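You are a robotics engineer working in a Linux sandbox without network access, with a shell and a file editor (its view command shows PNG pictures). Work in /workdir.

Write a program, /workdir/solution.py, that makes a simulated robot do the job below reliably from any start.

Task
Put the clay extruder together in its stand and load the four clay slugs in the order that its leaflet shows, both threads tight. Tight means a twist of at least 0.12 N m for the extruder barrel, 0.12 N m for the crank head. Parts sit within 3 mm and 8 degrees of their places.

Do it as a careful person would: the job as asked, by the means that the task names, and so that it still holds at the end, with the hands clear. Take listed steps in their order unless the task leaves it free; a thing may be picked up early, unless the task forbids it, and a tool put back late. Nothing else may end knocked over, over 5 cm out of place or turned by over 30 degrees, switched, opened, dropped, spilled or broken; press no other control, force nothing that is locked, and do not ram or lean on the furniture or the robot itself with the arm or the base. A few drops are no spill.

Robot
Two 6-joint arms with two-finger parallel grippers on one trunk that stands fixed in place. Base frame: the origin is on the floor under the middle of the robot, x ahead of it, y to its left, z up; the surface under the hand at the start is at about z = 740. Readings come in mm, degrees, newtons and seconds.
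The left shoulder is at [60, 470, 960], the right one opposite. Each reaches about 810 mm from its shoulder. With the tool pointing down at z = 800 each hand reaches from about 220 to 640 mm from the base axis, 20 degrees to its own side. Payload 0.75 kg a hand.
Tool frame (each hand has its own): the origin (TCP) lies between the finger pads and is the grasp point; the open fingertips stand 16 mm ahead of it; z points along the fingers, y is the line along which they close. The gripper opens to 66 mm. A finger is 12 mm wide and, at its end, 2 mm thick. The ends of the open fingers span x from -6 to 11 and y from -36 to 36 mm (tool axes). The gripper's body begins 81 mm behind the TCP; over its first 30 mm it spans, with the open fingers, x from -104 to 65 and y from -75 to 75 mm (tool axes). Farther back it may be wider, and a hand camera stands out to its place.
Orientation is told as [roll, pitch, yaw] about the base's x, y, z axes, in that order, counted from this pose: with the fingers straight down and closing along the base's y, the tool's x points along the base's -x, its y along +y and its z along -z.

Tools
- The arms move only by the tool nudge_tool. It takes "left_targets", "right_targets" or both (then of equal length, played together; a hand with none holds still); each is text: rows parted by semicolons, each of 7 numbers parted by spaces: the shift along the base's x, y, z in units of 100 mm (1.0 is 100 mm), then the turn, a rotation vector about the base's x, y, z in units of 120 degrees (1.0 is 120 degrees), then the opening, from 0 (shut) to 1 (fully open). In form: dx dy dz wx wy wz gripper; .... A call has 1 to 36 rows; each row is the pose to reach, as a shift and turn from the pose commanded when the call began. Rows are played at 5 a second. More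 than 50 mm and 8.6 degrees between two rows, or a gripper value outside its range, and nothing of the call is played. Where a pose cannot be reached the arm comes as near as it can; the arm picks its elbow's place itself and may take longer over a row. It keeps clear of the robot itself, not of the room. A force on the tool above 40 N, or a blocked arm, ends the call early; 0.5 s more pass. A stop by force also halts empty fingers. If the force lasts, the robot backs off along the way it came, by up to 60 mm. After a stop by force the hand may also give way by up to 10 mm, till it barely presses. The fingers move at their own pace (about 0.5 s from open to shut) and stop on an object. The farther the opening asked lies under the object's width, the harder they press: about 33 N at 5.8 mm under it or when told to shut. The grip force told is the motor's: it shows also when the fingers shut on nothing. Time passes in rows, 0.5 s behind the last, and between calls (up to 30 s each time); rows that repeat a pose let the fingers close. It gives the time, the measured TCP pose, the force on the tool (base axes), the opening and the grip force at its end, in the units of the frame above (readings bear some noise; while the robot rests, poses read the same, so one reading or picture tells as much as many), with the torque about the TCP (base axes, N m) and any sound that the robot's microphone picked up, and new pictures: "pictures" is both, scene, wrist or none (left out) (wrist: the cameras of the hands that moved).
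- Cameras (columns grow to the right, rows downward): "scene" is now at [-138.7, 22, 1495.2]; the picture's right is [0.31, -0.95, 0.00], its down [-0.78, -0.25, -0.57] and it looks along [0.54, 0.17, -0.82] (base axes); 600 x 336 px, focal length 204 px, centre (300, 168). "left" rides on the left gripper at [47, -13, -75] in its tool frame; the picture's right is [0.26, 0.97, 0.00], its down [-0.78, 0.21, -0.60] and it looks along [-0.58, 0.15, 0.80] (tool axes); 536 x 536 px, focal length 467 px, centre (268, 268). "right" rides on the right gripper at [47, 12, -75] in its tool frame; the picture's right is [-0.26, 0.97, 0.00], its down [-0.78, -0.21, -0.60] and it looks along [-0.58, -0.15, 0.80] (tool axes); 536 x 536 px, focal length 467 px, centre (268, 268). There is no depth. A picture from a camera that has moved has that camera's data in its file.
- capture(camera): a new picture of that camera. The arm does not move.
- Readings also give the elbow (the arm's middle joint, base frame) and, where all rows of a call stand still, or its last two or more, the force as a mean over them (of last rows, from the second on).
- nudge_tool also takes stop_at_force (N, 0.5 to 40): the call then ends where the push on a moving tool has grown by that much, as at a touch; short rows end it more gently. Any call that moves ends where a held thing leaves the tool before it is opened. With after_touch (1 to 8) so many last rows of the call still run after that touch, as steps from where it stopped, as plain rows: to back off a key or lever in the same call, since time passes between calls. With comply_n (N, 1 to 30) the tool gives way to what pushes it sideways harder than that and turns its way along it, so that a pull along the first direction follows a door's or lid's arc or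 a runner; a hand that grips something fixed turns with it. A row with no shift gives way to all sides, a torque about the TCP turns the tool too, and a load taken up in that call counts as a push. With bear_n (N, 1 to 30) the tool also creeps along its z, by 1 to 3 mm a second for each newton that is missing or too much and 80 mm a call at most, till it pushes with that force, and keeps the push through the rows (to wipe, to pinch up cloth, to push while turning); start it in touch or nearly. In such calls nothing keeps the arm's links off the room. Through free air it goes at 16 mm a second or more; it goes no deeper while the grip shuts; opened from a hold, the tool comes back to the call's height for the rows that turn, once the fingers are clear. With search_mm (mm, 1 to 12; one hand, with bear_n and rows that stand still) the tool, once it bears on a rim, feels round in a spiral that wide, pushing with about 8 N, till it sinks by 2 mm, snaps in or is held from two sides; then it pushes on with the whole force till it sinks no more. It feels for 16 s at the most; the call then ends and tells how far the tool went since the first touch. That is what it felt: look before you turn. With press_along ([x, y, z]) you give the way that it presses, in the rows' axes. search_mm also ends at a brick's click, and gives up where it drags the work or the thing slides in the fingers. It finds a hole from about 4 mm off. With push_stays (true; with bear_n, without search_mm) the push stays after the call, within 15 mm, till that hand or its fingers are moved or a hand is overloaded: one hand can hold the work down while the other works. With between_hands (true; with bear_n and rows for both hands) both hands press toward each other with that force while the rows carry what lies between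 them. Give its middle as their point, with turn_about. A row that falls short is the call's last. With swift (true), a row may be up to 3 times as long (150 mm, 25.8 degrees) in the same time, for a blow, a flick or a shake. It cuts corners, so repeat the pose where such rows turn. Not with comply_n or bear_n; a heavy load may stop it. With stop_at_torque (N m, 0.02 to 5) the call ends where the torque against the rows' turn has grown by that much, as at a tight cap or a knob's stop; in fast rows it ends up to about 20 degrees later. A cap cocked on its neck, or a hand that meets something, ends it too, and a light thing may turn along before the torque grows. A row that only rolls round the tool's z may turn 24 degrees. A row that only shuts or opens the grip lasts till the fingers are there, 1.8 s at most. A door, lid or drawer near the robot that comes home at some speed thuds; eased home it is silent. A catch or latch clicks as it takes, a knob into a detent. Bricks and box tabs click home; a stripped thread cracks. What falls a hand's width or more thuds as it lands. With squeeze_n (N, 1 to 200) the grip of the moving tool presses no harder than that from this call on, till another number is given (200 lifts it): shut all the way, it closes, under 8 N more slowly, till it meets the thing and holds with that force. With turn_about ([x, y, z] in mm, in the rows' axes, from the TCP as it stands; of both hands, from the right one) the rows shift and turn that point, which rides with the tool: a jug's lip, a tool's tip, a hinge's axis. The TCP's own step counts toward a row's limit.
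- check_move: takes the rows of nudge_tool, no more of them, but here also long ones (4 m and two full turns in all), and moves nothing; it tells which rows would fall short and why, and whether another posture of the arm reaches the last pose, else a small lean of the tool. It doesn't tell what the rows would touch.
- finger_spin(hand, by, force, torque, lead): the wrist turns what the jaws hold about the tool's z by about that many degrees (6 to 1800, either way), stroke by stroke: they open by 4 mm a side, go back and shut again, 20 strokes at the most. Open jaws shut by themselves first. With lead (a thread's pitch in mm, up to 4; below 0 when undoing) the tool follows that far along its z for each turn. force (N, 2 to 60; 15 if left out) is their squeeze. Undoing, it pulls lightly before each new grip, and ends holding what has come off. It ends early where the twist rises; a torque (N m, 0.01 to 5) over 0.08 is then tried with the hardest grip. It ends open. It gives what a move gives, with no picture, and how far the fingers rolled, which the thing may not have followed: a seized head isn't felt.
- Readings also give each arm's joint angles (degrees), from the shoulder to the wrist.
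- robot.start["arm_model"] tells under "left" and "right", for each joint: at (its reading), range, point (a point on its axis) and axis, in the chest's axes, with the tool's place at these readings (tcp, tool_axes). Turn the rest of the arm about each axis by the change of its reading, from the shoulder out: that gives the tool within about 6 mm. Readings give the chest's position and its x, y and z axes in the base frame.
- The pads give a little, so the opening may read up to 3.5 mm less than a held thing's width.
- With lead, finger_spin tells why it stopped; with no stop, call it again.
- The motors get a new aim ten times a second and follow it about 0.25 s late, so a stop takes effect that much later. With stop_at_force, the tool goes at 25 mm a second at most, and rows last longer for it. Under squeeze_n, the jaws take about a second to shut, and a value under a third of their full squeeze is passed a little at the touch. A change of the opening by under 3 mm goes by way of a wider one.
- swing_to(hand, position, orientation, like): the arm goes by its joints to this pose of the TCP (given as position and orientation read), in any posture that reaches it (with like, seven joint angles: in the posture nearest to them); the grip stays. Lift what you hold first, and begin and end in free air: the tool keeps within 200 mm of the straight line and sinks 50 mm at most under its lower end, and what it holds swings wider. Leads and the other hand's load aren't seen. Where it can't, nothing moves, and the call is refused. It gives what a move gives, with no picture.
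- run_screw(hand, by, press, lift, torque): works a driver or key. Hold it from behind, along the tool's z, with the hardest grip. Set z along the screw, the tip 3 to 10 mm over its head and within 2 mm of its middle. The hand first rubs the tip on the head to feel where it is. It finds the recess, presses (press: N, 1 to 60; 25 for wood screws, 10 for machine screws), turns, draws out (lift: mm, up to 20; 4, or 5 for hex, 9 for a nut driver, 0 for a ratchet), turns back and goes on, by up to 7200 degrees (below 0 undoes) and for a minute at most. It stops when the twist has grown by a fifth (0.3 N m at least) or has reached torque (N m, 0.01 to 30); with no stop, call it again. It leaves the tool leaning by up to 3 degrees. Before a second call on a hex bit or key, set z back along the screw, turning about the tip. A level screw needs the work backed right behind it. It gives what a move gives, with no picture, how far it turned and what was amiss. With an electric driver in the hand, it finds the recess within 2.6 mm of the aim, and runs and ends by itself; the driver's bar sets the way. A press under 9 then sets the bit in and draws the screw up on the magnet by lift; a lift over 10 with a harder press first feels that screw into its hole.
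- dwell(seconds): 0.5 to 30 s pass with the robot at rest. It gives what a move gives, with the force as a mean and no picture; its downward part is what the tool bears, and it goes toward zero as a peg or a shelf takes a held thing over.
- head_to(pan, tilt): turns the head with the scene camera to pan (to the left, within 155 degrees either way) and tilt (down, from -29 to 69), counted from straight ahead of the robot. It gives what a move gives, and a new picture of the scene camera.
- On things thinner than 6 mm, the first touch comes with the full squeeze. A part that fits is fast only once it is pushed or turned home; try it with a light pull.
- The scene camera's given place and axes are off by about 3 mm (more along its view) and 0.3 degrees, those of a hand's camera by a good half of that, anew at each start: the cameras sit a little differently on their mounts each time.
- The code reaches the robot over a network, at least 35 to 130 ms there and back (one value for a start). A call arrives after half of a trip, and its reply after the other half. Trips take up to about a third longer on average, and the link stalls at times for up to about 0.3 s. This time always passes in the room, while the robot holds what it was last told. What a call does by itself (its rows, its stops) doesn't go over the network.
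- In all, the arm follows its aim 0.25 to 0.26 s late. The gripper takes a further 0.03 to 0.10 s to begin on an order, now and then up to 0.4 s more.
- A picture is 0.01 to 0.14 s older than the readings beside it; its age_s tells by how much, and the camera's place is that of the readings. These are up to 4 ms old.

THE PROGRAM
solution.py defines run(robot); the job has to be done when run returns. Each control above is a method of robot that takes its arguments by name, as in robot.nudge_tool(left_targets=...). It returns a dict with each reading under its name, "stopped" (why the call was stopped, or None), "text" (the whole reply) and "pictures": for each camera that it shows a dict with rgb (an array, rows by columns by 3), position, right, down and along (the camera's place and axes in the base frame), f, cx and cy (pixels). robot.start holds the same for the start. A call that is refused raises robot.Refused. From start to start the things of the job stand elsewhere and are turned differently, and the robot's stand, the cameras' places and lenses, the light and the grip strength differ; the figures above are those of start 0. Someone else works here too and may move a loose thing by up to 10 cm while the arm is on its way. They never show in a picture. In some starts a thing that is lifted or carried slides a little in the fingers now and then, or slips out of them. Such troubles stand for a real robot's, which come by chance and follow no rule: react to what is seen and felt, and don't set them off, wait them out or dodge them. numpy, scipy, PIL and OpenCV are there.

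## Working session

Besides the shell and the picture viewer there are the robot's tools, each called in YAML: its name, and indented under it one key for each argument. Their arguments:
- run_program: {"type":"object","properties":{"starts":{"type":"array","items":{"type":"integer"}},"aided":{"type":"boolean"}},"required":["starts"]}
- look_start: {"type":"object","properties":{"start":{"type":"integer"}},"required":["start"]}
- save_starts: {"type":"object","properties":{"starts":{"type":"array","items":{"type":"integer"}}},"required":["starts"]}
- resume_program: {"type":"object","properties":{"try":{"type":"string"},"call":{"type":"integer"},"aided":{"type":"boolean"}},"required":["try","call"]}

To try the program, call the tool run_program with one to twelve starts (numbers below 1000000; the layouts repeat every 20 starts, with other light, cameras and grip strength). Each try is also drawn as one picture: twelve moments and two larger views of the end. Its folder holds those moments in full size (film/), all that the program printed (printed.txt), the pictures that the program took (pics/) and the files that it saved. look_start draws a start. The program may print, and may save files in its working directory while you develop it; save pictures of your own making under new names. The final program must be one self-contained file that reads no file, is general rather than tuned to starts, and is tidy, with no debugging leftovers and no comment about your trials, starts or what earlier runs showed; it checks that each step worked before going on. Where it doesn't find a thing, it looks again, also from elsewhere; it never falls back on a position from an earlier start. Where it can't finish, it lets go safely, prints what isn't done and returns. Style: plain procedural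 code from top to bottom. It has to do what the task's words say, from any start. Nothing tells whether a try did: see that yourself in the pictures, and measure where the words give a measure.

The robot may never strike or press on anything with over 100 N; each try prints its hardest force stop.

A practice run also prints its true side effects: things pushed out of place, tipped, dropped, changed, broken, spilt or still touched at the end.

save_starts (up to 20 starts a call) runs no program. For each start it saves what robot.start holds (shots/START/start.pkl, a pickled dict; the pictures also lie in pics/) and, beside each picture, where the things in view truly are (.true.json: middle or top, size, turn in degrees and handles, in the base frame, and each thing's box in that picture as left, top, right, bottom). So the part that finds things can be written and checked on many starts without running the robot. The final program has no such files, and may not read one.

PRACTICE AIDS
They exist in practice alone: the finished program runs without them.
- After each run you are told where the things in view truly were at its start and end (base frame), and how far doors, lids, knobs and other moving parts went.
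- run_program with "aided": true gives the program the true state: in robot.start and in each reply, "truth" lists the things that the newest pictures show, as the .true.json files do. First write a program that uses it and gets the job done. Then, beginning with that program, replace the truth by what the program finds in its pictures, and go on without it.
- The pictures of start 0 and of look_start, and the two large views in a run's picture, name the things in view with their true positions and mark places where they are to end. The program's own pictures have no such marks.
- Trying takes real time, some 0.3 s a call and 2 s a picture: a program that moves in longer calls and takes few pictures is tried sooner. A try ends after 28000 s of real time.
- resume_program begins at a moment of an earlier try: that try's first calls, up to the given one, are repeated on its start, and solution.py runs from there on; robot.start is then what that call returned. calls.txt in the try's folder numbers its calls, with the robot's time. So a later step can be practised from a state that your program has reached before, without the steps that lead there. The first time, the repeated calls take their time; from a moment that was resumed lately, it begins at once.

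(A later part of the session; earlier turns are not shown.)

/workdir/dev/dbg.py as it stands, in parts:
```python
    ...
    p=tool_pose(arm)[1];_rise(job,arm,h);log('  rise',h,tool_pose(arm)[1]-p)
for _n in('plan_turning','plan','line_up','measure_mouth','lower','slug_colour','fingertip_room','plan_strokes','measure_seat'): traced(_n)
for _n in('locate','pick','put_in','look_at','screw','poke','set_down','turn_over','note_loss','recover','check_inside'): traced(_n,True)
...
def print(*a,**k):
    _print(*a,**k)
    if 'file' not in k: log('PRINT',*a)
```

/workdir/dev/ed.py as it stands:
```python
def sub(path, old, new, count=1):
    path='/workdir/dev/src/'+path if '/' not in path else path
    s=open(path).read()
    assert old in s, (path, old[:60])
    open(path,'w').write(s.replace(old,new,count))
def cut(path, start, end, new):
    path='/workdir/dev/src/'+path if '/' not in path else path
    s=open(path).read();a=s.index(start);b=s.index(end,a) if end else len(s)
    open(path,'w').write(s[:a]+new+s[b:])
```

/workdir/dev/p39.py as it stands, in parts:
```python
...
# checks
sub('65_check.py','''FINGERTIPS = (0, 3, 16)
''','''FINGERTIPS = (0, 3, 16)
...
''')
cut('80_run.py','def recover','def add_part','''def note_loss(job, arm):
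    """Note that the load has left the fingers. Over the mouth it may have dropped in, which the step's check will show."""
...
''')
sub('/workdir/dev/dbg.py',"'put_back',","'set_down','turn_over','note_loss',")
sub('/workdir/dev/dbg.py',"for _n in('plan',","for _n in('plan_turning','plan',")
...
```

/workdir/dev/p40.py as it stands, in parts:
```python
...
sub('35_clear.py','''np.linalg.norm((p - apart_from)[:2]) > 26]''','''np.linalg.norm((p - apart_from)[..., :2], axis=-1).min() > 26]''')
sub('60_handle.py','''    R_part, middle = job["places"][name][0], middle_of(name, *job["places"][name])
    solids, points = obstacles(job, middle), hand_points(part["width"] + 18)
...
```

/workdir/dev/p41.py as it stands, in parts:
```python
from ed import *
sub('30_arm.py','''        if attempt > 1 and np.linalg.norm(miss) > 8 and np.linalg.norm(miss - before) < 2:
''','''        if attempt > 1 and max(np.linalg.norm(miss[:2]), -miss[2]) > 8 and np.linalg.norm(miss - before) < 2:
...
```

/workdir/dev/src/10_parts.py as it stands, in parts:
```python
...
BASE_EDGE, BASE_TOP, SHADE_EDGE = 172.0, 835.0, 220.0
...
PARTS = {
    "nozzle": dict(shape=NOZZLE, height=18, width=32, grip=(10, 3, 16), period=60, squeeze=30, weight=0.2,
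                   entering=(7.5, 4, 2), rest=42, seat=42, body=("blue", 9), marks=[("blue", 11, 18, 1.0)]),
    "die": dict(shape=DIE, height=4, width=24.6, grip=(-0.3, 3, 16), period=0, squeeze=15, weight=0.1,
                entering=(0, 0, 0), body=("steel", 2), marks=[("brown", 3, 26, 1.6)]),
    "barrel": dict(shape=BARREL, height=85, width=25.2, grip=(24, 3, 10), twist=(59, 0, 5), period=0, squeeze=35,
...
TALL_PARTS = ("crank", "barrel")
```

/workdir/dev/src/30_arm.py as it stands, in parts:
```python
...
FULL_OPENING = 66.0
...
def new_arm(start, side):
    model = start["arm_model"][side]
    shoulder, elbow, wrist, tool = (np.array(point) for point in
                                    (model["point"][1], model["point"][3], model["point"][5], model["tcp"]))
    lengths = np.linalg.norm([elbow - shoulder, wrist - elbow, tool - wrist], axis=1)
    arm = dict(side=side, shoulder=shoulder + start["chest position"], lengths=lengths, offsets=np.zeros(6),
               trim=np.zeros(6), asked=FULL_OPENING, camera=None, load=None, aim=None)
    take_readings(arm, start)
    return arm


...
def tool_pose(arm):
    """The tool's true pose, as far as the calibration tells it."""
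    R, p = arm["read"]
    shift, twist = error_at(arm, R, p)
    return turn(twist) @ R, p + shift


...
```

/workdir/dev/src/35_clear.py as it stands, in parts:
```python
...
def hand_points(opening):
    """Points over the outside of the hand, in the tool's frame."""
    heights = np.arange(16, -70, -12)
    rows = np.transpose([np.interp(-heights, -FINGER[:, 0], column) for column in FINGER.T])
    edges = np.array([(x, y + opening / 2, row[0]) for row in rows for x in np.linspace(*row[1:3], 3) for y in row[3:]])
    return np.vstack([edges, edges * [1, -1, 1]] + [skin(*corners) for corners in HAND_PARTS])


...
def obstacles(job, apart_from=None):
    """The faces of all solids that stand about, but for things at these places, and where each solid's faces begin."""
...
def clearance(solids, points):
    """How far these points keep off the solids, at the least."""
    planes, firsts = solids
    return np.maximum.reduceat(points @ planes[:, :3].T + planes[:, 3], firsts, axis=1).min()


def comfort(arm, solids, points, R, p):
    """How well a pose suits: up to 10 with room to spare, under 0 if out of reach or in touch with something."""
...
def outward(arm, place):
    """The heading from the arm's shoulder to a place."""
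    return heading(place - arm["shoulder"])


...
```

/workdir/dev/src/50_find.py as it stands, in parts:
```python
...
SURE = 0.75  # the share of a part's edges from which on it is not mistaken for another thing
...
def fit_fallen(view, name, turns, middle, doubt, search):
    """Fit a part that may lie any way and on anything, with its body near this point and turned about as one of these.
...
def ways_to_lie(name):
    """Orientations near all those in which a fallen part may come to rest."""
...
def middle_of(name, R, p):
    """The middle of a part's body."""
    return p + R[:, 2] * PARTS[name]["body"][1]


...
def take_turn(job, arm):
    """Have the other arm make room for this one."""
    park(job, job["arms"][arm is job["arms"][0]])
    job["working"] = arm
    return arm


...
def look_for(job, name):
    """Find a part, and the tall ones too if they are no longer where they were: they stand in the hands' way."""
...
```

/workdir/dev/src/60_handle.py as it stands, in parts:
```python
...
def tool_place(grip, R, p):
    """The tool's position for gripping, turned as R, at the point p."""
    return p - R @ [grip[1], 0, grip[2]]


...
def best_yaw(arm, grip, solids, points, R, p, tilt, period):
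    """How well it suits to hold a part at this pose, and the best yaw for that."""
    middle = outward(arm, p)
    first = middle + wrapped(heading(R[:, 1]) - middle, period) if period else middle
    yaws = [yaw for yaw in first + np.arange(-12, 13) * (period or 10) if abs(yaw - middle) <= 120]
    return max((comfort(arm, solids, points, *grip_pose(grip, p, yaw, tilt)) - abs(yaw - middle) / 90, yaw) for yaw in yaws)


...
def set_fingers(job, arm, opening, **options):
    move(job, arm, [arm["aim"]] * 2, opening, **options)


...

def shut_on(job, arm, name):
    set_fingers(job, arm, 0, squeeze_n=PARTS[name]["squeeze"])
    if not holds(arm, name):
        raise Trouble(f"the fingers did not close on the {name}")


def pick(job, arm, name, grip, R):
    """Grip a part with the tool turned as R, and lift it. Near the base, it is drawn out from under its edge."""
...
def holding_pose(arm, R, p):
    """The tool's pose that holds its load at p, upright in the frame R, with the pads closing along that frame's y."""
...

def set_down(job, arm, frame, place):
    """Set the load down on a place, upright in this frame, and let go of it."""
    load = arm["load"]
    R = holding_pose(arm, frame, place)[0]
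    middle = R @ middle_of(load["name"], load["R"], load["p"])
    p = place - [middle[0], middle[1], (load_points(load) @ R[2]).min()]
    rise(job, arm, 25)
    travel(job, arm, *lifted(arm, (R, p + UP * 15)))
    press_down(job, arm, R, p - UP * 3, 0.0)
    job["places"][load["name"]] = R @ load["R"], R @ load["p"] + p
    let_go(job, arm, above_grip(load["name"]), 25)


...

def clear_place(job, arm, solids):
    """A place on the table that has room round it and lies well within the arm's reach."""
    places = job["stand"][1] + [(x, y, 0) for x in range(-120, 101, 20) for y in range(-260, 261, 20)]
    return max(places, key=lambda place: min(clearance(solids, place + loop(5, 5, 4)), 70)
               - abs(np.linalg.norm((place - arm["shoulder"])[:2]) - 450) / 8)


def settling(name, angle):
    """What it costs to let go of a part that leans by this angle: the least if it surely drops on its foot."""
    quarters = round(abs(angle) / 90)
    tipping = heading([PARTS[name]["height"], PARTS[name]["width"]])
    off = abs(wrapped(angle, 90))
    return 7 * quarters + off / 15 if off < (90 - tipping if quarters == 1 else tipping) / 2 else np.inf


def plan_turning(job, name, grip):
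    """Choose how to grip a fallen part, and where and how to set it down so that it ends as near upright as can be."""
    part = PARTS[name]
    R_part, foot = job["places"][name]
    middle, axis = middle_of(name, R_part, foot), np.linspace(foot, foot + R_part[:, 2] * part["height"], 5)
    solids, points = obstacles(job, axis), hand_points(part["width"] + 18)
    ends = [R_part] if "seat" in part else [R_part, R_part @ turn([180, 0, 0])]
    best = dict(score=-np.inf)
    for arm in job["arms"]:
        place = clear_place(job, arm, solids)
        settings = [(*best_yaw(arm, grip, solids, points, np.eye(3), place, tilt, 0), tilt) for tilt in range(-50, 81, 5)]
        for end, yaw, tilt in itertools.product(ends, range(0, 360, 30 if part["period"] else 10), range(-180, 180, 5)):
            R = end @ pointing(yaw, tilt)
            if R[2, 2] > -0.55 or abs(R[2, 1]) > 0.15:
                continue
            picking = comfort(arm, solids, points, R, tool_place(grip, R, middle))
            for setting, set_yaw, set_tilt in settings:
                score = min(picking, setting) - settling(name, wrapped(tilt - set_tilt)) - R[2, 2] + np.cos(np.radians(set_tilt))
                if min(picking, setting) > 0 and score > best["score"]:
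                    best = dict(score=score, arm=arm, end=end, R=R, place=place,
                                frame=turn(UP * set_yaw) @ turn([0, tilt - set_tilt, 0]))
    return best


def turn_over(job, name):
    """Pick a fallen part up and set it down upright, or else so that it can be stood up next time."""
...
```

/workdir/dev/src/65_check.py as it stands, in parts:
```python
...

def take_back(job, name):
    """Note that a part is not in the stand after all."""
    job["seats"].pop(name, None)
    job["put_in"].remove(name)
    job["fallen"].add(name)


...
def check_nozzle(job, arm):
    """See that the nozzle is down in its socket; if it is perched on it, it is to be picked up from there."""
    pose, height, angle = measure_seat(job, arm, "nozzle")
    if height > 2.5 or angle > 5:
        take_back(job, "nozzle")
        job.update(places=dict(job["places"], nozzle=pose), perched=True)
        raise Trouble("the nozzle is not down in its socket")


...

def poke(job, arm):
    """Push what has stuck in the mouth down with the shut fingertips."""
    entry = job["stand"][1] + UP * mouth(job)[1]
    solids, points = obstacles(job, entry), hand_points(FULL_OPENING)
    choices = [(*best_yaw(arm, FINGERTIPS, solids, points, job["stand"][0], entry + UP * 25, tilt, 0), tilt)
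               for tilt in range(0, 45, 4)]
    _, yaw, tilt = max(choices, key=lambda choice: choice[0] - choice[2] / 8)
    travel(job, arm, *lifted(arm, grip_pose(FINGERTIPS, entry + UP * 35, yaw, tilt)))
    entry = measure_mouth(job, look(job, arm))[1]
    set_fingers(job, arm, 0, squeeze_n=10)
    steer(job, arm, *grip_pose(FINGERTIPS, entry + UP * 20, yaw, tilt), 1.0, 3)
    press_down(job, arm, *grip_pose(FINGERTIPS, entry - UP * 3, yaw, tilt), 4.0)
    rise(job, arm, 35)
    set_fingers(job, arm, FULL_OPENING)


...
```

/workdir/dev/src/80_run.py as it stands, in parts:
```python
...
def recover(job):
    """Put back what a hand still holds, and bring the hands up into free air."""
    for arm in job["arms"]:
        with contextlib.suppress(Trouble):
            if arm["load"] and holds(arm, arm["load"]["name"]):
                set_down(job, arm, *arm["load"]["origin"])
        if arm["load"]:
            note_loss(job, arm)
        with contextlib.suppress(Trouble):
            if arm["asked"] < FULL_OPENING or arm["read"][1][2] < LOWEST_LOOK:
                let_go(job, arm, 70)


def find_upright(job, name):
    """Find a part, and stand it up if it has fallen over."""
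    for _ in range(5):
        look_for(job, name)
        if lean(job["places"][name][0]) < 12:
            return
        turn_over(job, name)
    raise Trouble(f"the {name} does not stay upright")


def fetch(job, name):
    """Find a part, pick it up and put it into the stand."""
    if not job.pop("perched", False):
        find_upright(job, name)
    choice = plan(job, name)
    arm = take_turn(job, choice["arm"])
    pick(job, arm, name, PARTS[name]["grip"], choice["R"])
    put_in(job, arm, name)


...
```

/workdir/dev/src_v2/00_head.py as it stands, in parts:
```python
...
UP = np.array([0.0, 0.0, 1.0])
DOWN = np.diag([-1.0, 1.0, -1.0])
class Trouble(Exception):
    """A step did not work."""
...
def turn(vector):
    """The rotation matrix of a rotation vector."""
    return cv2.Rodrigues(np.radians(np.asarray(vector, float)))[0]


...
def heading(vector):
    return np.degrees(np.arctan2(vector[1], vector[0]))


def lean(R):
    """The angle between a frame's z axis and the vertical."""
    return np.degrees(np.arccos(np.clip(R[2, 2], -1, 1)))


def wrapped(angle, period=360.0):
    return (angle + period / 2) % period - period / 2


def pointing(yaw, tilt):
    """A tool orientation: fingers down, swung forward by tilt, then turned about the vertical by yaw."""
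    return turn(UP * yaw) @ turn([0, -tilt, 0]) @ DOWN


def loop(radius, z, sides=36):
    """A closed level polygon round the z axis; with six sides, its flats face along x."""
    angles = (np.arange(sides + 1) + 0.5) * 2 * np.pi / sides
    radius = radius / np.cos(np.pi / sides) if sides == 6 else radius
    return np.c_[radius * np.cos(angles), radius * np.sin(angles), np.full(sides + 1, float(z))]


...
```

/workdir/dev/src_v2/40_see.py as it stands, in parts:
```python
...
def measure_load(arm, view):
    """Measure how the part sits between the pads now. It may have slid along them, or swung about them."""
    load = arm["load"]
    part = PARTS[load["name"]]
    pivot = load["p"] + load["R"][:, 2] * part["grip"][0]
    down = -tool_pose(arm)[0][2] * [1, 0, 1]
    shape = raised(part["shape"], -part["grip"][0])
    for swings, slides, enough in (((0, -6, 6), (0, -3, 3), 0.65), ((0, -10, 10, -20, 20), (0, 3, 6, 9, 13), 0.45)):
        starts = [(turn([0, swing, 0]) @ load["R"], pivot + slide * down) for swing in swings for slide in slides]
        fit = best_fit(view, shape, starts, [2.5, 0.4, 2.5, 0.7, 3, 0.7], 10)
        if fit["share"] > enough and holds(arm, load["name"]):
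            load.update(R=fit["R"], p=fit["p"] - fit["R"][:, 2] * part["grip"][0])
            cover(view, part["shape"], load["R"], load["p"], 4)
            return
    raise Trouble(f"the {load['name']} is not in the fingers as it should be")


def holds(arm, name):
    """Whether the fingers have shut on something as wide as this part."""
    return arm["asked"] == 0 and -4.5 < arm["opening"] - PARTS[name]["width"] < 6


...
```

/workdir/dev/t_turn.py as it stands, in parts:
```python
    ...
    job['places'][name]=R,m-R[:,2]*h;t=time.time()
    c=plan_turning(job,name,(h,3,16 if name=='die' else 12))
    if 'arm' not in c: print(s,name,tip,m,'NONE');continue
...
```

```bash
cd /workdir && for s in 200 201 204; do echo == $s; grep "PRINT\|DROP\|turn_over\|plan_turning\|set_down\|poke\|rings" runs/031_start$s/log.txt | cut -c1-190 | head -40; done
```

```text
== 200
  50  151.4 DROP nozzle table [537.9  13.7 835.6]
  50  151.4 PRINT nozzle: dropped on purpose, table
 120  303.7   rings 0.42 124321223320000000000000000000000000000000
 135  339.0 DROP barrel table [ 557.5 -151.1  841.3]
 135  339.0 PRINT barrel: dropped on purpose, table
 189  579.5 turn_over  barrel
 189  579.5   plan_turning  barrel (59 3 12) -> {score=1.33 arm=right end=R[ 111.6   26.8 -118.8] R=R[-171.5  -35.4   -9.6] place=[ 384.6 -250.6  739.8] frame=R[  0.   0. -46.]}
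 195  603.4 set_down  right R[  0.   0. -46.] [ 384.6 -250.6  739.8]
 392  966.5 DROP purple mouth [425.2 -14.2 913.4]
 392  966.5 PRINT purple: dropped on purpose, mouth
 394  973.3   rings 0.10 000011000000000000000000000000000000000000
 394  973.3 poke  right
 411 1015.4   rings 0.11 000101000000000000000000000000000000000000
 411 1015.4 poke  right
 428 1057.7   rings 0.10 000000000000000000010000000000000000000000
 428 1057.7 poke  right
 444 1098.8   rings 0.11 000000000001100000000000000000000000000000
 444 1098.8 poke  right
 460 1137.3 PRINT purple: the purple is stuck in the mouth
 462 1144.0   rings 0.11 011000000000000000000000000000000000000000
 462 1144.0 poke  right
 480 1188.2   rings 0.11 000000000000001100000000000000000000000000
 480 1188.2 poke  right
 495 1227.7   rings 0.09 000000000000000000000000000000000000000000
 495 1227.7 poke  right
 513 1271.6   rings 0.12 001000000000000000000110000000000000000000
 513 1271.6 poke  right
 529 1309.2 PRINT purple: the purple is stuck in the mouth
 531 1315.9   rings 0.11 011000000000000000000000000000000000000000
 531 1315.9 poke  right
 550 1361.5   rings 0.11 000000000000000000100000000000000000000000
 550 1361.5 poke  right
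 566 1402.5   rings 0.13 000110000000000011000000000000000000000000
 566 1402.5 poke  right
 583 1445.0   rings 0.12 001100000000000000000010000000000000000000
 583 1445.0 poke  right
 597 1479.1 PRINT purple: the purple is stuck in the mouth
 599 1485.8   rings 0.07 000000000000000000000000000000000000000000
 599 1485.8 poke  right
 614 1525.3   rings 0.12 001100000000000011000000000000000000000000
== 201
  74  192.7 DROP die table [ 483.4 -164.4  827.5]
  74  192.7 PRINT die: dropped on purpose, table
 112  277.5   rings 0.67 135654313441000000000000000000000000000000
 126  314.1 DROP barrel table [249.  108.4 835.5]
 126  314.1 PRINT barrel: dropped on purpose, table
 346  720.5   rings 0.69 111110000000000014666664121111112244433321
 360  753.2 DROP white table [410.9 123.9 819.3]
 360  753.2 PRINT white: dropped on purpose, table
 396  831.1   rings 0.71 000000001234553224765443311345443222111112
 402  848.8 PRINT pink: the pink is no longer where it was
 421  892.1 DROP pink mouth [424.5  -5.5 912. ]
 421  892.1 PRINT pink: dropped on purpose, mouth
 423  898.9   rings 0.55 001335553332454443211112234433322111222223
 457  971.0   rings 0.54 223454433122333323322211101011111111232333
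 471 1003.3 DROP piston table [309.4 101.9 829. ]
 471 1003.3 PRINT piston: dropped on purpose, table
 494 1048.9 PRINT piston: the left arm was stopped: stopped in row 10 (left hand): the held thing left the tool; the commanded pose is now the measured one
 501 1065.8 turn_over  piston
 501 1065.8   plan_turning  piston (8 3 12) -> {score=10.20 arm=left end=R[-40.9  82.9  41.6] R=R[  65.8 -132.    20.1] place=[383.5 149.3 739.7] frame=R[-1.3  9.9 15.2]}
 509 1088.6 set_down  left R[-1.3  9.9 15.2] [383.5 149.3 739.7]
 566 1204.0   rings 0.36 233322333322222222222112223322221100000000
 566 1204.0 poke  left
 584 1247.6   rings 0.38 333332333222222221111111111223222221110000
 798 1648.5 PRINT The extruder is put together and loaded, and both threads are tight.
== 204
  55  159.6 DROP nozzle table [291.4 -37.6 834.9]
  55  159.6 PRINT nozzle: dropped on purpose, table
 108  274.3 DROP die table [472.5 -79.6 832.6]
 108  274.3 PRINT die: dropped on purpose, table
 131  331.9 PRINT die: the right arm was stopped: stopped in row 7 (right hand): the held thing left the tool; the commanded pose is now the measured one
 169  422.0   rings 0.97 422049940000000000000000000000000000000000
 354  739.9 DROP purple mouth [434.1  89.  916.2]
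 354  739.9 PRINT purple: dropped on purpose, mouth
 356  744.7   rings 0.58 000000000000000000001234445554221000000001
 356  744.7 PRINT purple: the purple doesn't show in the bore
 360  757.5 turn_over  purple
 360  757.5   plan_turning  purple (7.50 3 12) -> {score=7.19 arm=left end=R[-109.    38.3   99.3] R=R[ 52.  141.8 -12.1] place=[522.4 348.2 740.1] frame=R[ 14.2 -22.2  64.2]}
 368  778.0 set_down  left R[ 14.2 -22.2  64.2] [522.4 348.2 740.1]
 384  818.4 PRINT purple: the purple is no longer where it was
 419  890.5   rings 0.54 000000000000000234545433221122233233433322
 446  952.8   rings 0.63 000000000134544334544322245656542111000001
 473 1013.3   rings 0.59 000123555422343422334553311122333333322111
 489 1049.9 DROP black table [351.4 190.  832.5]
 489 1049.9 PRINT black: dropped on purpose, table
 496 1066.7 turn_over  black
 496 1066.7   plan_turning  black (7.50 3 12) -> {score=-inf}
 496 1066.7 turn_over TROUBLE the black lies where no hand can grip it
 496 1066.7 PRINT black: the black lies where no hand can grip it
 500 1084.5 turn_over  black
 500 1084.5   plan_turning  black (7.50 3 12) -> {score=-inf}
 500 1084.5 turn_over TROUBLE the black lies where no hand can grip it
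 500 1084.5 PRINT black: the black lies where no hand can grip it
 504 1102.2 turn_over  black
 504 1102.2   plan_turning  black (7.50 3 12) -> {score=-inf}
 504 1102.2 turn_over TROUBLE the black lies where no hand can grip it
 504 1102.2 PRINT black: the black lies where no hand can grip it
 508 1120.0 turn_over  black
 508 1120.0   plan_turning  black (7.50 3 12) -> {score=-inf}
 508 1120.0 turn_over TROUBLE the black lies where no hand can grip it
 508 1120.0 PRINT black: the black lies where no hand can grip it
 512 1138.4 turn_over  black
 512 1138.4   plan_turning  black (7.50 3 12) -> {score=-inf}
 512 1138.4 turn_over TROUBLE the black lies where no hand can grip it
 512 1138.4 PRINT black: the black lies where no hand can grip it
 512 1138.4 PRINT Stopped, because the black could not be put in its place. Not done: black, piston, crank.
```

```bash
cd /workdir && awk '$1>=472 && $1<=530' runs/031_start201/log.txt | grep -v "share 0\.[0-4]\|travel\|fingertip" | cut -c1-200; echo; awk '$1>=109 && $1<=160' runs/031_start204/log.txt | grep -v "share 0\.[0-4]\|travel\|fingertip" | cut -c1-200
```

```text
 473 1005.9   fingers 66.0 -> 66.1 0.1
 474 1008.8   rise 70 [ 1.9  0.7 68. ]
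 476 1014.6 locate   piston
 476 1014.6 look_at  left [360. 158. 748.] 270 0.00
 478 1020.1   fit fit_part share 0.92 n 52 p [355.5 166.  740.8] r [-0. -0.  0.] sd [1.  0.6 1.9 0.5 0.5 0. ] from [356. 166. 740.]
 478 1020.1   fit fallen piston lean 4 hd 2 share 0.85 n 53 p [355.2 165.7 740.1] r [ 0.9  4.4 27.9] sd [1.5 0.9 3.1 2.2 2.1 8.4] from [356.  166.  749.3]
 478 1020.1   plan  piston -> {score=8.06 arm=left R=R[ 37.6 164.   -3.9]}
 478 1020.1 pick  left piston (8.50 3 16) R[ 37.6 164.   -3.9]
 480 1026.0   fit fallen piston lean 1 hd -32 share 0.91 n 117 p [356.5 165.1 741.5] r [0.4 0.6 0.9] sd [0.3 0.1 0.4 0.6 0.6 4.8] from [355.5 166.  748.8]
 482 1029.4   steer 2.5 4 1.5,-3.2,-14.5/1.3 -2.1,-1.3,0.2/0.2 -1.7,-0.8,0.1/0.2 | lead [-0.1  0.   0.  -0.1 -0.  -0.1]
 489 1040.4   steer 1.1 1.3 -0.2,-1.5,-7.8/0.2 -2.2,-0.0,-1.3/0.1 -1.1,0.3,-0.2/0.2 -1.1,-1.3,0.5/0.3 -2.0,-0.7,0.5/0.2 -1.1,-1.7,0.3/0.5 -1.7,-0.3,0.2/0.4 -0.7,0.2,0.2/0.1 | lead [-0.   0.   0.2 -0.1
 490 1042.0   fingers 0 -> 17.4 19.6
 491 1043.9 put_in  left piston
 492 1044.7   fit measure_load share 0.97 n 88 p [ 3.4  0.1 16. ] r [ -38.  -164.7    4. ] sd [0.2 0.1 0.4 0.5 0.5 0.7] from [ 3.9 -0.  15.6]
 493 1048.1 STOP nudge_tool stopped in row 10 (left hand): the held thing left the tool; the commanded pose is now the measured one
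 493 1048.1 TEXT nudge_tool stopped in row 10 (left hand): the held thing left the tool; the commanded pose is now the measured one
 494 1048.9 line_up TROUBLE the left arm was stopped: stopped in row 10 (left hand): the held thing left the tool; the commanded pose is now the measured one
 494 1048.9 put_in TROUBLE the left arm was stopped: stopped in row 10 (left hand): the held thing left the tool; the commanded pose is now the measured one
 494 1048.9 PRINT piston: the left arm was stopped: stopped in row 10 (left hand): the held thing left the tool; the commanded pose is now the measured one
 494 1048.9 recover 
 494 1048.9 note_loss  left
 496 1051.8   fingers 66.0 -> 66.0 0.0
 497 1054.8   rise 70 [ 1.2  0.5 69.6]
 499 1059.9 locate   piston
 499 1059.9 look_at  left [306.  86. 748.] 270 0.00
 501 1065.8   fit fit_part share 0.71 n 52 p [300.2  91.5 739.1] r [-0. -0. -0.] sd [0.6 1.1 2.1 0.5 0.5 0. ] from [302.  92. 740.]
 501 1065.8   fit fallen piston lean 90 hd 53 share 0.88 n 46 p [296.5  85.3 748.2] r [-40.9  82.9  41.6] sd [0.8 1.6 3.2 5.8 7.8 1.9] from [300.   92.  749.3]
 501 1065.8 turn_over  piston
 501 1065.8   plan_turning  piston (8 3 12) -> {score=10.20 arm=left end=R[-40.9  82.9  41.6] R=R[  65.8 -132.    20.1] place=[383.5 149.3 739.7] frame=R[-1.3  9.9 15.2]}
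 501 1065.8 pick  left piston (8 3 12) R[  65.8 -132.    20.1]
 503 1078.5   fit fallen piston lean 90 hd 52 share 0.91 n 104 p [295.9  85.1 750.7] r [-41.9  82.5  39.5] sd [0.1 0.1 0.5 5.3 6.8 0.6] from [301.4  91.7 748.2]
 505 1081.9   steer 2.5 4 -8.4,-10.6,-13.5/2.4 0.4,-3.5,2.0/0.6 -0.4,0.7,0.2/0.3 | lead [-0.  -0.   0.1 -0.3 -0.   0.2]
 507 1085.0   steer 1.1 1.3 -3.1,-3.0,-6.3/0.3 0.5,2.2,-1.6/0.4 0.7,-0.5,-0.3/0.4 | lead [ 0.1  0.2  0.  -0.3  0.1  0.3]
 508 1086.6   fingers 0 -> 17.5 19.4
 509 1088.6 set_down  left R[-1.3  9.9 15.2] [383.5 149.3 739.7]
 510 1090.5   rise 25 [-1.   1.  22.5]
 516 1107.4   down 0:2.1,0.6,16.3 0:2.2,-2.8,14.0 0:2.3,-0.1,9.9 0:2.3,-0.6,5.6 0:3.1,-2.6,5.1
 518 1110.1   fingers 66.0 -> 65.8 0.1
 520 1114.2   rise 32.5 [ 2.   1.3 30.8]
 522 1120.3 locate   piston
 522 1120.3 look_at  left [392. 138. 748.] 270 0.00
 524 1125.8   fit fit_part share 0.92 n 52 p [386.8 146.6 740.8] r [-0.  0.  0.] sd [1.  0.6 1.9 0.5 0.5 0. ] from [386. 146. 740.]
 524 1125.8   fit fallen piston lean 3 hd 159 share 0.86 n 53 p [386.  147.1 743.3] r [-1.2 -2.9  1. ] sd [1.3 0.7 2.6 1.9 2.  8.8] from [388.  146.  749.3]
 524 1125.8   plan  piston -> {score=8.06 arm=left R=R[ 64.2 156.1  -6.7]}
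 524 1125.8 pick  left piston (8.50 3 16) R[ 64.2 156.1  -6.7]
 526 1132.2   fit fallen piston lean 2 hd 168 share 0.85 n 116 p [387.3 146.  742.1] r [-0.5 -2.3  0.5] sd [0.2 0.2 0.4 0.6 0.6 4.6] from [386.8 146.6 748.8]
 527 1134.0   steer 2.5 4 -0.5,-5.7,-15.3/2.4 -1.1,-0.1,-0.7/0.3 | lead [ 0.1  0.   0.1 -0.1 -0.1  0.2]

 110  276.9   fingers 66.0 -> 65.4 0.1
 111  279.9   rise 70 [ 0.1  0.1 70.2]
 113  285.9 locate   die
 113  285.9 look_at  left [228. 338. 742.] 270 0.00
 115  291.0   fit fallen die lean 95 hd 92 share 0.80 n 27 p [290.9 340.4 756.1] r [-74.   72.   68.3] sd [3.1 0.6 4.6 1.6 9.9 2. ] from [290.  356.  752.3]
 115  291.0 look_at  left [290.8 342.4 742. ] 270 0.00
 117  296.8   fit fallen die lean 89 hd -88 share 0.92 n 13 p [588.5 345.4 754.6] r [ 66.6  69.3 -68.4] sd [ 5.1  0.6  3.4  4.6 10.   3.4] from [588.  358.  752.3]
 118  302.5 look_at  right [474.3 -77.2 742. ] 270 0.00
 120  308.0   fit fit_part share 0.95 n 39 p [476.4 -76.4 753.2] r [-0.   0.1  0. ] sd [1.1 0.6 1.9 0.5 0.5 0. ] from [474. -80. 755.]
 120  308.0   fit fallen die lean 4 hd -18 share 0.89 n 39 p [477.3 -75.9 751.4] r [1.3 4.  0.4] sd [1.8 1.  3.4 3.8 3.2 8.1] from [478.  -76.  752.3]
 120  308.0   fit fallen die lean 34 hd -15 share 0.79 n 21 p [621.6 217.2 748.8] r [ 8.2 33.5 -2. ] sd [3.2 4.4 2.7 6.  3.1 8.6] from [620.  220.  752.3]
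 120  308.0   fit fallen die lean 31 hd -2 share 0.75 n 24 p [ 606.1 -103.6  753.3] r [ 0.9 31.5 -0.1] sd [4.4 1.3 3.9 5.8 1.7 8.5] from [ 606.  -102.   752.3]
 120  308.0   plan  die -> {score=5.50 arm=right R=R[-83.3 135.   17.7]}
 120  308.0 pick  right die (-0.30 3 16) R[-83.3 135.   17.7]
 122  316.7   fit fallen die lean 0 hd -137 share 0.78 n 86 p [474.1 -76.5 758.8] r [ 0.3 -0.3  0.5] sd [0.3 0.5 0.5 0.9 1.  3.7] from [476.4 -76.4 755.2]
 123  318.4   steer 2.5 4 -0.7,4.7,-1.9/0.5 -0.2,0.6,0.7/0.1 | lead [ 0.   0.  -0.1  0.   0.1 -0. ]
 126  323.2   steer 1.1 1.3 1.3,3.6,-6.6/0.1 0.5,2.2,0.1/0.2 0.6,1.5,-0.2/0.3 1.0,0.1,-0.1/0.3 | lead [ 0.   0.3 -0.4 -0.  -0.   0.1]
 128  326.9   down 0:0.8,1.0,3.5 0:1.0,1.4,-0.1
 129  328.9   fingers 0 -> 23.5 12.5
 130  331.1 STOP nudge_tool stopped in row 7 (right hand): the held thing left the tool; the commanded pose is now the measured one
 130  331.1 TEXT nudge_tool stopped in row 7 (right hand): the held thing left the tool; the commanded pose is now the measured one
 131  331.9 pick TROUBLE the right arm was stopped: stopped in row 7 (right hand): the held thing left the tool; the commanded pose is now the measured one
 131  331.9 PRINT die: the right arm was stopped: stopped in row 7 (right hand): the held thing left the tool; the commanded pose is now the measured one
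 131  331.9 recover 
 131  331.9 note_loss  right
 133  334.9   fingers 66.0 -> 65.9 0.1
 134  337.9   rise 70 [ 0.2  0.3 69.3]
 136  344.1 locate   die
 136  344.1 look_at  left [228. 338. 742.] 270 0.00
 138  349.3   fit fallen die lean 94 hd 91 share 0.83 n 27 p [290.9 340.4 756. ] r [-73.5  71.9  68.3] sd [3.2 0.6 4.6 1.6 9.9 1.9] from [290.  356.  752.3]
 138  349.3 look_at  left [290.8 342.4 742. ] 270 0.00
 141  360.9 look_at  right [477.5 -75.6 742. ] 270 0.00
 143  366.6   fit fit_part share 0.85 n 39 p [481.  -74.1 753.6] r [-0.  0. -0.] sd [1.1 0.6 2.  0.5 0.5 0. ] from [474. -80. 755.]
 143  366.6   fit fallen die lean 12 hd -61 share 0.88 n 39 p [482.1 -72.7 750.6] r [  6.3  10.5 -60.1] sd [1.9 1.1 3.4 4.5 3.8 8.3] from [482.  -72.  752.3]
 143  366.6   fit fallen die lean 34 hd -14 share 0.80 n 21 p [621.  217.4 748.6] r [ 7.8 33.4 -2. ] sd [3.2 4.4 2.7 6.1 3.1 8.5] from [620.  220.  752.3]
 143  366.6   fit fallen die lean 33 hd -9 share 0.77 n 25 p [ 606.5 -101.2  752.7] r [ -2.3  32.8 -26.2] sd [4.4 1.2 3.9 5.5 2.  8.5] from [ 606.  -102.   752.3]
 143  366.6   plan  die -> {score=5.77 arm=right R=R[-81.2 131.9  20.3]}
 143  366.6 pick  right die (-0.30 3 16) R[-81.2 131.9  20.3]
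 145  375.4   fit fallen die lean 0 hd -45 share 0.88 n 82 p [478.5 -73.8 758.7] r [0.4 0.3 3.1] sd [0.4 0.6 0.6 0.8 0.8 4.3] from [481.  -74.1 755.6]
 146  377.1   steer 2.5 4 2.0,6.6,-1.8/2.8 0.4,1.6,-0.8/0.3 | lead [ 0.1  0.1 -0.1 -0.1 -0.1  0.3]
 147  378.6   steer 1.1 1.3 1.8,5.1,-7.9/0.3 0.2,0.6,-1.1/0.2 | lead [ 0.1  0.2 -0.2 -0.  -0.1  0.1]
 149  382.4   down 0:0.3,-0.1,3.7 0:0.8,-0.1,-1.8
 150  384.4   fingers 0 -> 23.7 12.7
 151  386.4 put_in  right die
 152  387.1   fit measure_load share 1.00 n 70 p [ 0.6  0.  11.5] r [  81.2 -131.7  -20.3] sd [0.5 0.2 0.9 0.5 0.8 0.6] from [ 1.5  0.  11.5]
 154  392.7   fit measure_load share 1.00 n 70 p [ 0.3 -0.  12. ] r [  81.3 -132.   -20. ] sd [0.5 0.2 0.9 0.5 0.8 0.7] from [ 0.6  0.  11.5]
 154  392.7   fit measure_mouth share 0.83 n 661 p [421.9  87.7 802.5] r [-0.3  0.   0.5] sd [0.1 0.1 0.1 0.1 0.1 0.1] from [422.4  88.2 800.1]
 154  392.7   measure_mouth   -> (R[-0.3  0.   0.5] [421.4  87.4 803. ])
 155  395.2   steer 2 3 -2.9,-3.4,-5.0/0.7 -1.6,0.5,2.1/0.2 | lead [ 0.  -0.1  0.2  0.  -0.1  0. ]
 156  395.9   fit measure_load share 1.00 n 69 p [ 0.6  0.  11.5] r [  81.1 -131.8  -20.2] sd [0.5 0.2 1.  0.5 0.8 0.6] from [ 0.3 -0.  12. ]
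```

```bash
cd /workdir && ls runs/031_start200/ov | awk -F_ '$1>=392 && $1<=412' | head; python3 dev/zoom2.py 3 70 400 031_start200:394,396,411 2>&1 | tail -2; cat dev/zoom2.py | head -20
```

```text
0394_131_measure_mouth.png
0396_132_measure_mouth.png
0411_133_measure_mouth.png
# zoom2 cols z half size run:call ... : crops round the stand's axis from saved fit views
import sys,glob,pickle,cv2,numpy as np
for f in sorted(glob.glob('dev/src/*.py'))[:3]: exec(open(f).read())
cols=int(sys.argv[1]);half=float(sys.argv[2]);S=int(sys.argv[3]);T=[]
for a in sys.argv[4:]:
  r,ns=a.split(':')
  for n in ns.split(','):
    f=sorted(glob.glob('runs/%s*/views/%04d_*.pkl'%(r,int(n))))[-1];v=pickle.load(open(f,'rb'))
    P=v['fit']['p'];c=project(v,P);h=half*v['f']/np.linalg.norm(P-v['p']);s=-S/(2*h)
    im=(255*(v['rgb'][...,::-1]/255.)**.6).astype(np.uint8)
    o=cv2.warpAffine(im,np.array([[s,0,S/2-c[0]*s],[0,s,S/2-c[1]*s]]),(S,S),flags=cv2.INTER_CUBIC);cv2.putText(o,r[4:]+' '+n,(3,14),0,.45,(0,255,255));T.append(o)
while len(T)%cols:T.append(T[0]*0)
cv2.imwrite('view/tmp.png',np.vstack([np.hstack(T[k:k+cols]) for k in range(0,len(T),cols)]))
```

View /workdir/view/tmp.png

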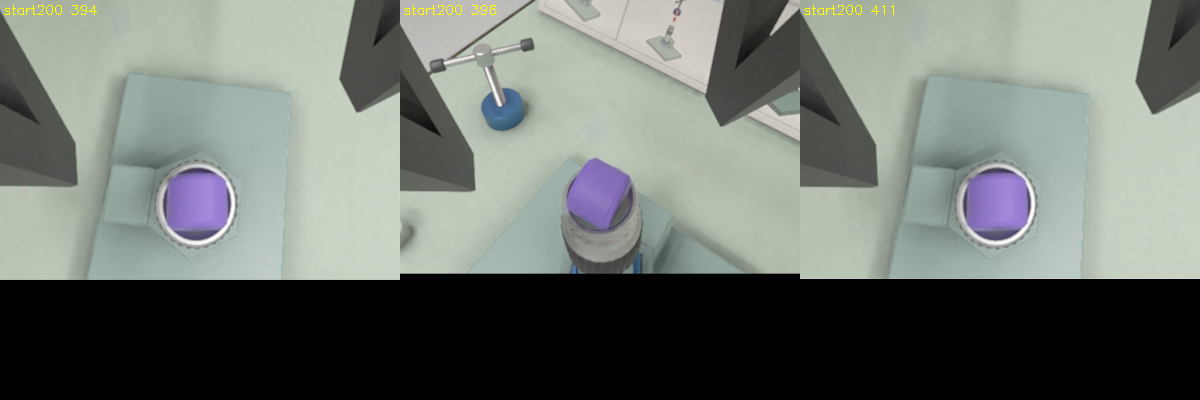

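```bash
cd /workdir/dev && cat > p42.py <<'E'
from ed import *
# the width that the fingers expect
sub('30_arm.py','''trim=np.zeros(6), asked=FULL_OPENING, camera=None''','''trim=np.zeros(6), asked=FULL_OPENING, width=0.0, camera=None''')
sub('40_see.py','''if fit["share"] > enough and holds(arm, load["name"]):''','''if fit["share"] > enough and holds(arm):''')
sub('40_see.py','''def holds(arm, name):
    """Whether the fingers have shut on something as wide as this part."""
    return arm["asked"] == 0 and -4.5 < arm["opening"] - PARTS[name]["width"] < 6
''','''def holds(arm):
    """Whether the fingers are shut on something as wide as what they were to grip."""
    return arm["asked"] == 0 and -4.5 < arm["opening"] - arm["width"] < 6
''')
sub('80_run.py','''if arm["load"] and holds(arm, arm["load"]["name"]):''','''if arm["load"] and holds(arm):''')
sub('60_handle.py','''def shut_on(job, arm, name):
    set_fingers(job, arm, 0, squeeze_n=PARTS[name]["squeeze"])
    if not holds(arm, name):
''','''def shut_on(job, arm, name, by_its_ends=False):
    set_fingers(job, arm, 0, squeeze_n=PARTS[name]["squeeze"])
    arm["width"] = PARTS[name]["height" if by_its_ends else "width"]
    if not holds(arm):
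''')
sub('60_handle.py','''    shut_on(job, arm, name)
    R, p = tool_pose(arm)
    off_base = np.array([np.clip(SHADE_EDGE - p[0], 0, 15), 0, 0])
    arm["load"] = dict(name=name, R=R.T @ fit["R"], p=R.T @ (fit["p"] - p) * [1, 0, 1],
                       origin=(turn(UP * (heading(R[:, 1]) - 90)), fit["p"] + off_base))
''','''    shut_on(job, arm, name, abs(R[:, 1] @ fit["R"][:, 2]) > 0.7)
    R, p = tool_pose(arm)
    off_base = np.array([np.clip(SHADE_EDGE - p[0], 0, 15), 0, 0])
    off_middle = R[:, 1] @ (middle_of(name, fit["R"], fit["p"]) - p)
    arm["load"] = dict(name=name, R=R.T @ fit["R"], p=R.T @ (fit["p"] - p) - [0, off_middle, 0],
                       origin=(fit["R"], fit["p"] + off_base))
''')
sub('60_handle.py','''def set_down(job, arm, frame, place):
    """Set the load down on a place, upright in this frame, and let go of it."""
    load = arm["load"]
    R = holding_pose(arm, frame, place)[0]
''','''def set_down(job, arm, R_part, place):
    """Set the load down on a place, turned as R_part, and let go of it."""
    load = arm["load"]
    R = R_part @ load["R"].T
''')
sub('60_handle.py','''job["places"][load["name"]] = R @ load["R"], R @ load["p"] + p''','''job["places"][load["name"]] = R_part, R @ load["p"] + p''')
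cut('60_handle.py','def plan_turning(',None,'''def ways_to_turn(arm, name, grip, R_part, solids, place):
    """The ways to move a fallen part to a place, as (cost, comfort there, the part's and the tool's orientation, the tool's there).

    Between pads on its sides it can be tipped up. Gripped by its ends, it can only be laid down more handily.
    """
    part = PARTS[name]
    points = hand_points(part["width"] + 18)
    settings = [(*best_yaw(arm, grip, solids, points, np.eye(3), place, tilt, 0), tilt) for tilt in range(-50, 81, 5)]
    ends = [R_part] if "seat" in part else [R_part, R_part @ turn([180, 0, 0])]
    ways = []
    for end, yaw, tilt in itertools.product(ends, range(0, 360, 30 if part["period"] else 10), range(-180, 180, 5)):
        costs = [settling(name, wrapped(tilt - set_tilt)) - np.cos(np.radians(set_tilt)) for _, _, set_tilt in settings]
        cost, (room, set_yaw, set_tilt) = max(zip(costs, settings), key=lambda pair: pair[1][0] - pair[0])
        ways.append((cost, room, end, end @ pointing(yaw, tilt), pointing(set_yaw, set_tilt)))
    if name not in TALL_PARTS:
        room, yaw = best_yaw(arm, grip, solids, points, turn(UP * outward(arm, place)), place, 0, 180)
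        ways += [(20, room, R_part, R_part @ turn([side, 0, 0]) @ pointing(0, tilt), pointing(yaw, 0))
                 for side in (90, -90) for tilt in range(-180, 180, 5)]
    return ways


def plan_turning(job, name, grip):
    """Choose how to grip a fallen part, and where and how to set it down so that it ends as near upright as can be."""
    R_part, foot = job["places"][name]
    middle = middle_of(name, R_part, foot)
    solids = obstacles(job, np.linspace(foot, foot + R_part[:, 2] * PARTS[name]["height"], 5))
    points = hand_points(PARTS[name]["width"] + 18)
    choices = []
    for arm in job["arms"]:
        place = clear_place(job, arm, obstacles(job))
        for cost, room, end, R, R_there in ways_to_turn(arm, name, grip, R_part, solids, place):
            if R[2, 2] < -0.55 and abs(R[2, 1]) < 0.15:
                room = min(room, comfort(arm, solids, points, R, tool_place(grip, R, middle)))
                choices += [(room - cost - R[2, 2], arm, end, R, (R_there @ R.T @ end, place))] * (room > 0 and cost < 50)
    if not choices:
        raise Trouble(f"the {name} lies where no hand can grip it")
    return max(choices, key=lambda choice: choice[0])[1:]


def turn_over(job, name):
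    """Pick a fallen part up and set it down upright, or else so that it can be stood up next time."""
    grip = PARTS[name]["body"][1], 3, 16 if name == "die" else 12
    arm, end, R, goal = plan_turning(job, name, grip)
    job["places"][name] = end, middle_of(name, *job["places"][name]) - end[:, 2] * grip[0]
    pick(job, take_turn(job, arm), name, grip, R)
    arm["load"]["origin"] = goal
    set_down(job, arm, *goal)
''')
sub('65_check.py','''def take_back(job, name):
    """Note that a part is not in the stand after all."""
    job["seats"].pop(name, None)
    job["put_in"].remove(name)
    job["fallen"].add(name)
''','''def take_back(job, name, perch=None):
    """Note that a part is not in the stand after all; and its pose, if it is perched on top."""
    job["seats"].pop(name, None)
    job["put_in"].remove(name)
    job["fallen"].add(name)
    if perch:
        job["places"][name], job["perched"] = perch, True
''')
sub('65_check.py','''        take_back(job, "nozzle")
        job.update(places=dict(job["places"], nozzle=pose), perched=True)
''','''        take_back(job, "nozzle", pose)
''')
sub('65_check.py','''            break
        poke(job, arm)
''','''            break
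        fit = fit_fallen(view, name, ways_to_lie(name), entry + UP * 5, 3, 12)
        if fit["share"] > SURE and 50 < lean(fit["R"]) < 130:
            take_back(job, name, (fit["R"], fit["p"]))
            raise Trouble(f"the {name} lies across the mouth")
        poke(job, arm)
''')
sub('80_run.py','''        look_for(job, name)
        if lean(''','''        if not job.pop("perched", False):
            look_for(job, name)
        if lean(''')
sub('80_run.py','''    if not job.pop("perched", False):
        find_upright(job, name)
''','''    find_upright(job, name)
''')
E
cat ed.py; python3 p42.py
```

```text
def sub(path, old, new, count=1):
    path='/workdir/dev/src/'+path if '/' not in path else path
    s=open(path).read()
    assert old in s, (path, old[:60])
    open(path,'w').write(s.replace(old,new,count))
def cut(path, start, end, new):
    path='/workdir/dev/src/'+path if '/' not in path else path
    s=open(path).read();a=s.index(start);b=s.index(end,a) if end else len(s)
    open(path,'w').write(s[:a]+new+s[b:])
```

```bash
cd /workdir/dev && cat > p43.py <<'E'
from ed import *
cut('60_handle.py','def clear_place(',None,'''def clear_place(job, arm, solids):
    """A place on the table that has room round it and lies well within the arm's reach."""
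    places = job["stand"][1] + [(x, y, 0) for x in range(-120, 101, 20) for y in range(-260, 261, 20)]
    return max(places, key=lambda place: min(clearance(solids, place + loop(5, 5, 4)), 70)
               - abs(np.linalg.norm((place - arm["shoulder"])[:2]) - 450) / 8)


def settling(name, angle):
    """What it costs to let go of a part that leans by this angle: the least if it surely drops on its foot."""
    quarters = round(abs(angle) / 90)
    tipping = heading([PARTS[name]["height"], PARTS[name]["width"]])
    off = abs(wrapped(angle, 90))
    return 7 * quarters + off / 15 if off < (90 - tipping if quarters == 1 else tipping) / 2 else np.inf


def ways_to_turn(job, arm, name, grip, points):
    """The ways to move a fallen part to a clear place, as (worth, its orientation, the tool's, its pose there).

    Gripped by its sides, it can be tipped up. Gripped by its ends, it can only be laid down more handily.
    """
    part, R_part, solids = PARTS[name], job["places"][name][0], obstacles(job)
    place = clear_place(job, arm, solids)
    settings = [(*best_yaw(arm, grip, solids, points, np.eye(3), place, tilt, 0), tilt) for tilt in range(-50, 81, 5)]
    crosswise = pointing(best_yaw(arm, grip, solids, points, turn(UP * outward(arm, place)), place, 0, 180)[1], 0)
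    ends = [R_part] if "seat" in part else [R_part, R_part @ turn([180, 0, 0])]
    ways = []
    for tilt in range(-180, 180, 5):
        worth, R_there = max(((room / 2 - settling(name, wrapped(tilt - lower)) + np.cos(np.radians(lower)), pointing(yaw, lower))
                              for room, yaw, lower in settings if room > 0), key=lambda way: way[0], default=(-np.inf, DOWN))
        ways += [(worth, end, end @ pointing(yaw, tilt), R_there)
                 for end in ends for yaw in range(0, 360, 30 if part["period"] else 10)]
        ways += [(-15, R_part, R_part @ turn([side, 0, 0]) @ pointing(0, tilt), crosswise)
                 for side in (90, -90) if name not in TALL_PARTS]
    return [(worth - R[2, 2], end, R, (R_there @ R.T @ end, place)) for worth, end, R, R_there in ways
            if worth > -np.inf and R[2, 2] < -0.55 and abs(R[2, 1]) < 0.15]


def turn_over(job, name):
    """Pick a fallen part up and set it down upright, or else so that it can be stood up next time."""
    part, (R_part, foot) = PARTS[name], job["places"][name]
    grip, middle = (part["body"][1], 3, 16 if name == "die" else 12), middle_of(name, R_part, foot)
    solids = obstacles(job, np.linspace(foot, foot + R_part[:, 2] * part["height"], 5))
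    points = hand_points(part["width"] + 18)
    choices = []
    for arm in job["arms"]:
        for worth, end, R, goal in ways_to_turn(job, arm, name, grip, points):
            room = comfort(arm, solids, points, R, tool_place(grip, R, middle))
            if room > 0:
                choices.append((worth + room, arm, end, R, goal))
    if not choices:
        raise Trouble(f"the {name} lies where no hand can grip it")
    _, arm, end, R, goal = max(choices, key=lambda choice: choice[0])
    job["places"][name] = end, middle - end[:, 2] * grip[0]
    pick(job, take_turn(job, arm), name, grip, R)
    arm["load"]["origin"] = goal
    set_down(job, arm, *goal)
''')
sub('/workdir/dev/dbg.py',"'plan_turning',","")
E
python3 p43.py; cd ..; python3 - <<'E'
s=open('dev/t_turn.py').read()
a=s.index("    c=plan_turning")
s=s[:a]+'''    import solution as SS
    class Done(Exception): pass
    got={}
    def fpick(job,arm,name,grip,R): got.update(arm=arm,R=R,end=job['places'][name][0]);arm['load']={}
    def fset(job,arm,R,place): got.update(goal=R,place=place)
    SS.pick,SS.set_down,SS.take_turn=fpick,fset,lambda job,arm:arm
    try: SS.turn_over(job,name)
    except SS.Trouble: print(s,name,tip,m,'NONE');continue
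    c=got;c['arm']['load']=None
    print(s,name,tip,m,'hd %.0f'%heading(R[:,2]),c['arm']['side'],'pick lean %.0f'%(180-lean(c['R'])),'ends %.0f'%lean(c['goal']),'ENDGRIP'*int(abs(c['R'][:,1]@R[:,2])>.7),'place',c['place'][:2],'%.1fs'%(time.time()-t),flush=True)
'''
open('dev/t_turn.py','w').write(s)
E
head -5 dev/t_scene.py; python3 dev/build.py; python3 dev/t_turn.py 1 42
```

```text
import sys,pickle,json,glob,time;sys.path.insert(0,'/workdir')
from solution import *
np.set_printoptions(precision=2,suppress=True,linewidth=200)
def truth(s):
    th={}
1642 lines
9 nozzle 180 [555.  53. 749.] hd -18 left pick lean 40 ends 100  place [485. 325.] 2.4s
10 nozzle 90 [553. -20. 756.] hd 112 left pick lean 45 ends 10  place [485. 325.] 1.7s
5 pink 90 [335.   3. 749.] hd -162 right pick lean 20 ends 25  place [ 325. -105.] 2.8s
8 piston 90 [ 281. -151.  749.] hd -166 right pick lean 30 ends 15  place [ 415. -195.] 2.3s
2 barrel 90 [ 353. -210.  755.] hd 163 right pick lean 25 ends 0  place [ 475. -155.] 2.1s
6 crank 100 [427. 178. 758.] hd 73 left pick lean 40 ends 10  place [535. 295.] 1.3s
1 die 17 [ 532. -305.  745.] hd 175 right pick lean 7 ends 0  place [ 445. -235.] 2.8s
5 nozzle 180 [522. -16. 749.] hd -99 right pick lean 30 ends 100  place [ 385. -205.] 2.8s
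14 nozzle 90 [ 454. -166.  756.] hd -11 right pick lean 20 ends 25  place [ 465. -275.] 1.9s
3 pink 90 [365. 108. 749.] hd -136 left pick lean 35 ends 10  place [375. 205.] 2.9s
15 piston 90 [343.  -4. 749.] hd 14 left pick lean 30 ends 20  place [325. 105.] 3.0s
18 barrel 90 [ 400. -297.  755.] hd 22 right pick lean 40 ends 0  place [ 435. -185.] 2.5s
4 crank 100 [412. 234. 758.] hd 94 left pick lean 5 ends 90  place [525. 345.] 2.2s
11 die 17 [ 313. -223.  745.] hd -176 right pick lean 7 ends 0  place [ 455. -265.] 4.0s
10 nozzle 180 [547. -34. 749.] hd -114 right pick lean 35 ends 100  place [ 445. -175.] 1.7s
16 nozzle 90 [571. -95. 756.] hd -71 right pick lean 25 ends 90 ENDGRIP place [435. -95.] 1.7s
12 pink 90 [373. -77. 749.] hd 3 right pick lean 35 ends 10  place [275. -75.] 3.1s
5 piston 90 [579.  55. 749.] hd -59 left pick lean 45 ends 10  place [405. 195.] 2.9s
15 barrel 90 [ 565. -343.  755.] hd -148 right pick lean 20 ends 0  place [ 465. -275.] 2.5s
8 crank 100 [351. 113. 758.] hd -29 left pick lean 5 ends 90  place [435. 225.] 1.7s
1 die 17 [ 492. -251.  745.] hd 88 right pick lean 7 ends 0  place [ 425. -195.] 3.0s
13 nozzle 180 [ 377. -150.  749.] hd -61 right pick lean 35 ends 100  place [ 465. -175.] 2.6s
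9 nozzle 90 [560. 141. 756.] hd 135 left pick lean 25 ends 30  place [485. 325.] 2.4s
3 pink 90 [371.  59. 749.] hd 64 left pick lean 20 ends 25  place [355. 145.] 3.2s
12 piston 90 [ 457. -132.  749.] hd -132 right pick lean 0 ends 90  place [275. -75.] 2.9s
2 barrel 90 [ 318. -152.  755.] hd -125 right pick lean 0 ends 90  place [ 435. -175.] 2.4s
6 crank 100 [501. 197. 758.] hd -68 left pick lean 5 ends 90  place [475. 295.] 1.6s
12 die 17 [268. -88. 745.] hd 71 right pick lean 7 ends 0  place [ 355. -135.] 5.0s
17 nozzle 180 [ 327. -108.  749.] hd -85 right pick lean 35 ends 100  place [ 465. -275.] 3.4s
5 nozzle 90 [607. -71. 756.] hd 135 right pick lean 30 ends 90 ENDGRIP place [ 385. -205.] 3.0s
11 pink 90 [425.  43. 749.] hd 161 left pick lean 30 ends 15  place [275.  75.] 2.8s
7 piston 90 [277.   7. 749.] hd 73 left pick lean 30 ends 15  place [485. 355.] 3.3s
14 barrel 90 [ 334. -196.  755.] hd -152 right pick lean 5 ends 5  place [ 465. -275.] 2.1s
6 crank 100 [431. 136. 758.] hd -75 left pick lean 5 ends 90  place [475. 295.] 1.5s
6 die 17 [ 490. -186.  745.] hd -112 right pick lean 7 ends 0  place [ 395. -205.] 3.5s
18 nozzle 180 [ 622. -186.  749.] hd 176 right pick lean 45 ends 100  place [ 455. -165.] 3.2s
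18 nozzle 90 [ 528. -194.  756.] hd -77 right pick lean 40 ends 10  place [ 455. -125.] 2.9s
10 pink 90 [382. 242. 749.] hd -171 left pick lean 30 ends 25  place [485. 325.] 3.4s
9 piston 90 [283. -15. 749.] hd 106 right pick lean 35 ends 10  place [305. -95.] 3.3s
8 barrel 90 [318. 161. 755.] hd 141 left pick lean 0 ends 90  place [435. 225.] 2.1s
12 crank 100 [389. 292. 758.] hd 111 left pick lean 5 ends 90  place [435. 225.] 2.2s
10 die 17 [449. -97. 745.] hd 72 right pick lean 7 ends 0  place [305. -95.] 3.5s
```

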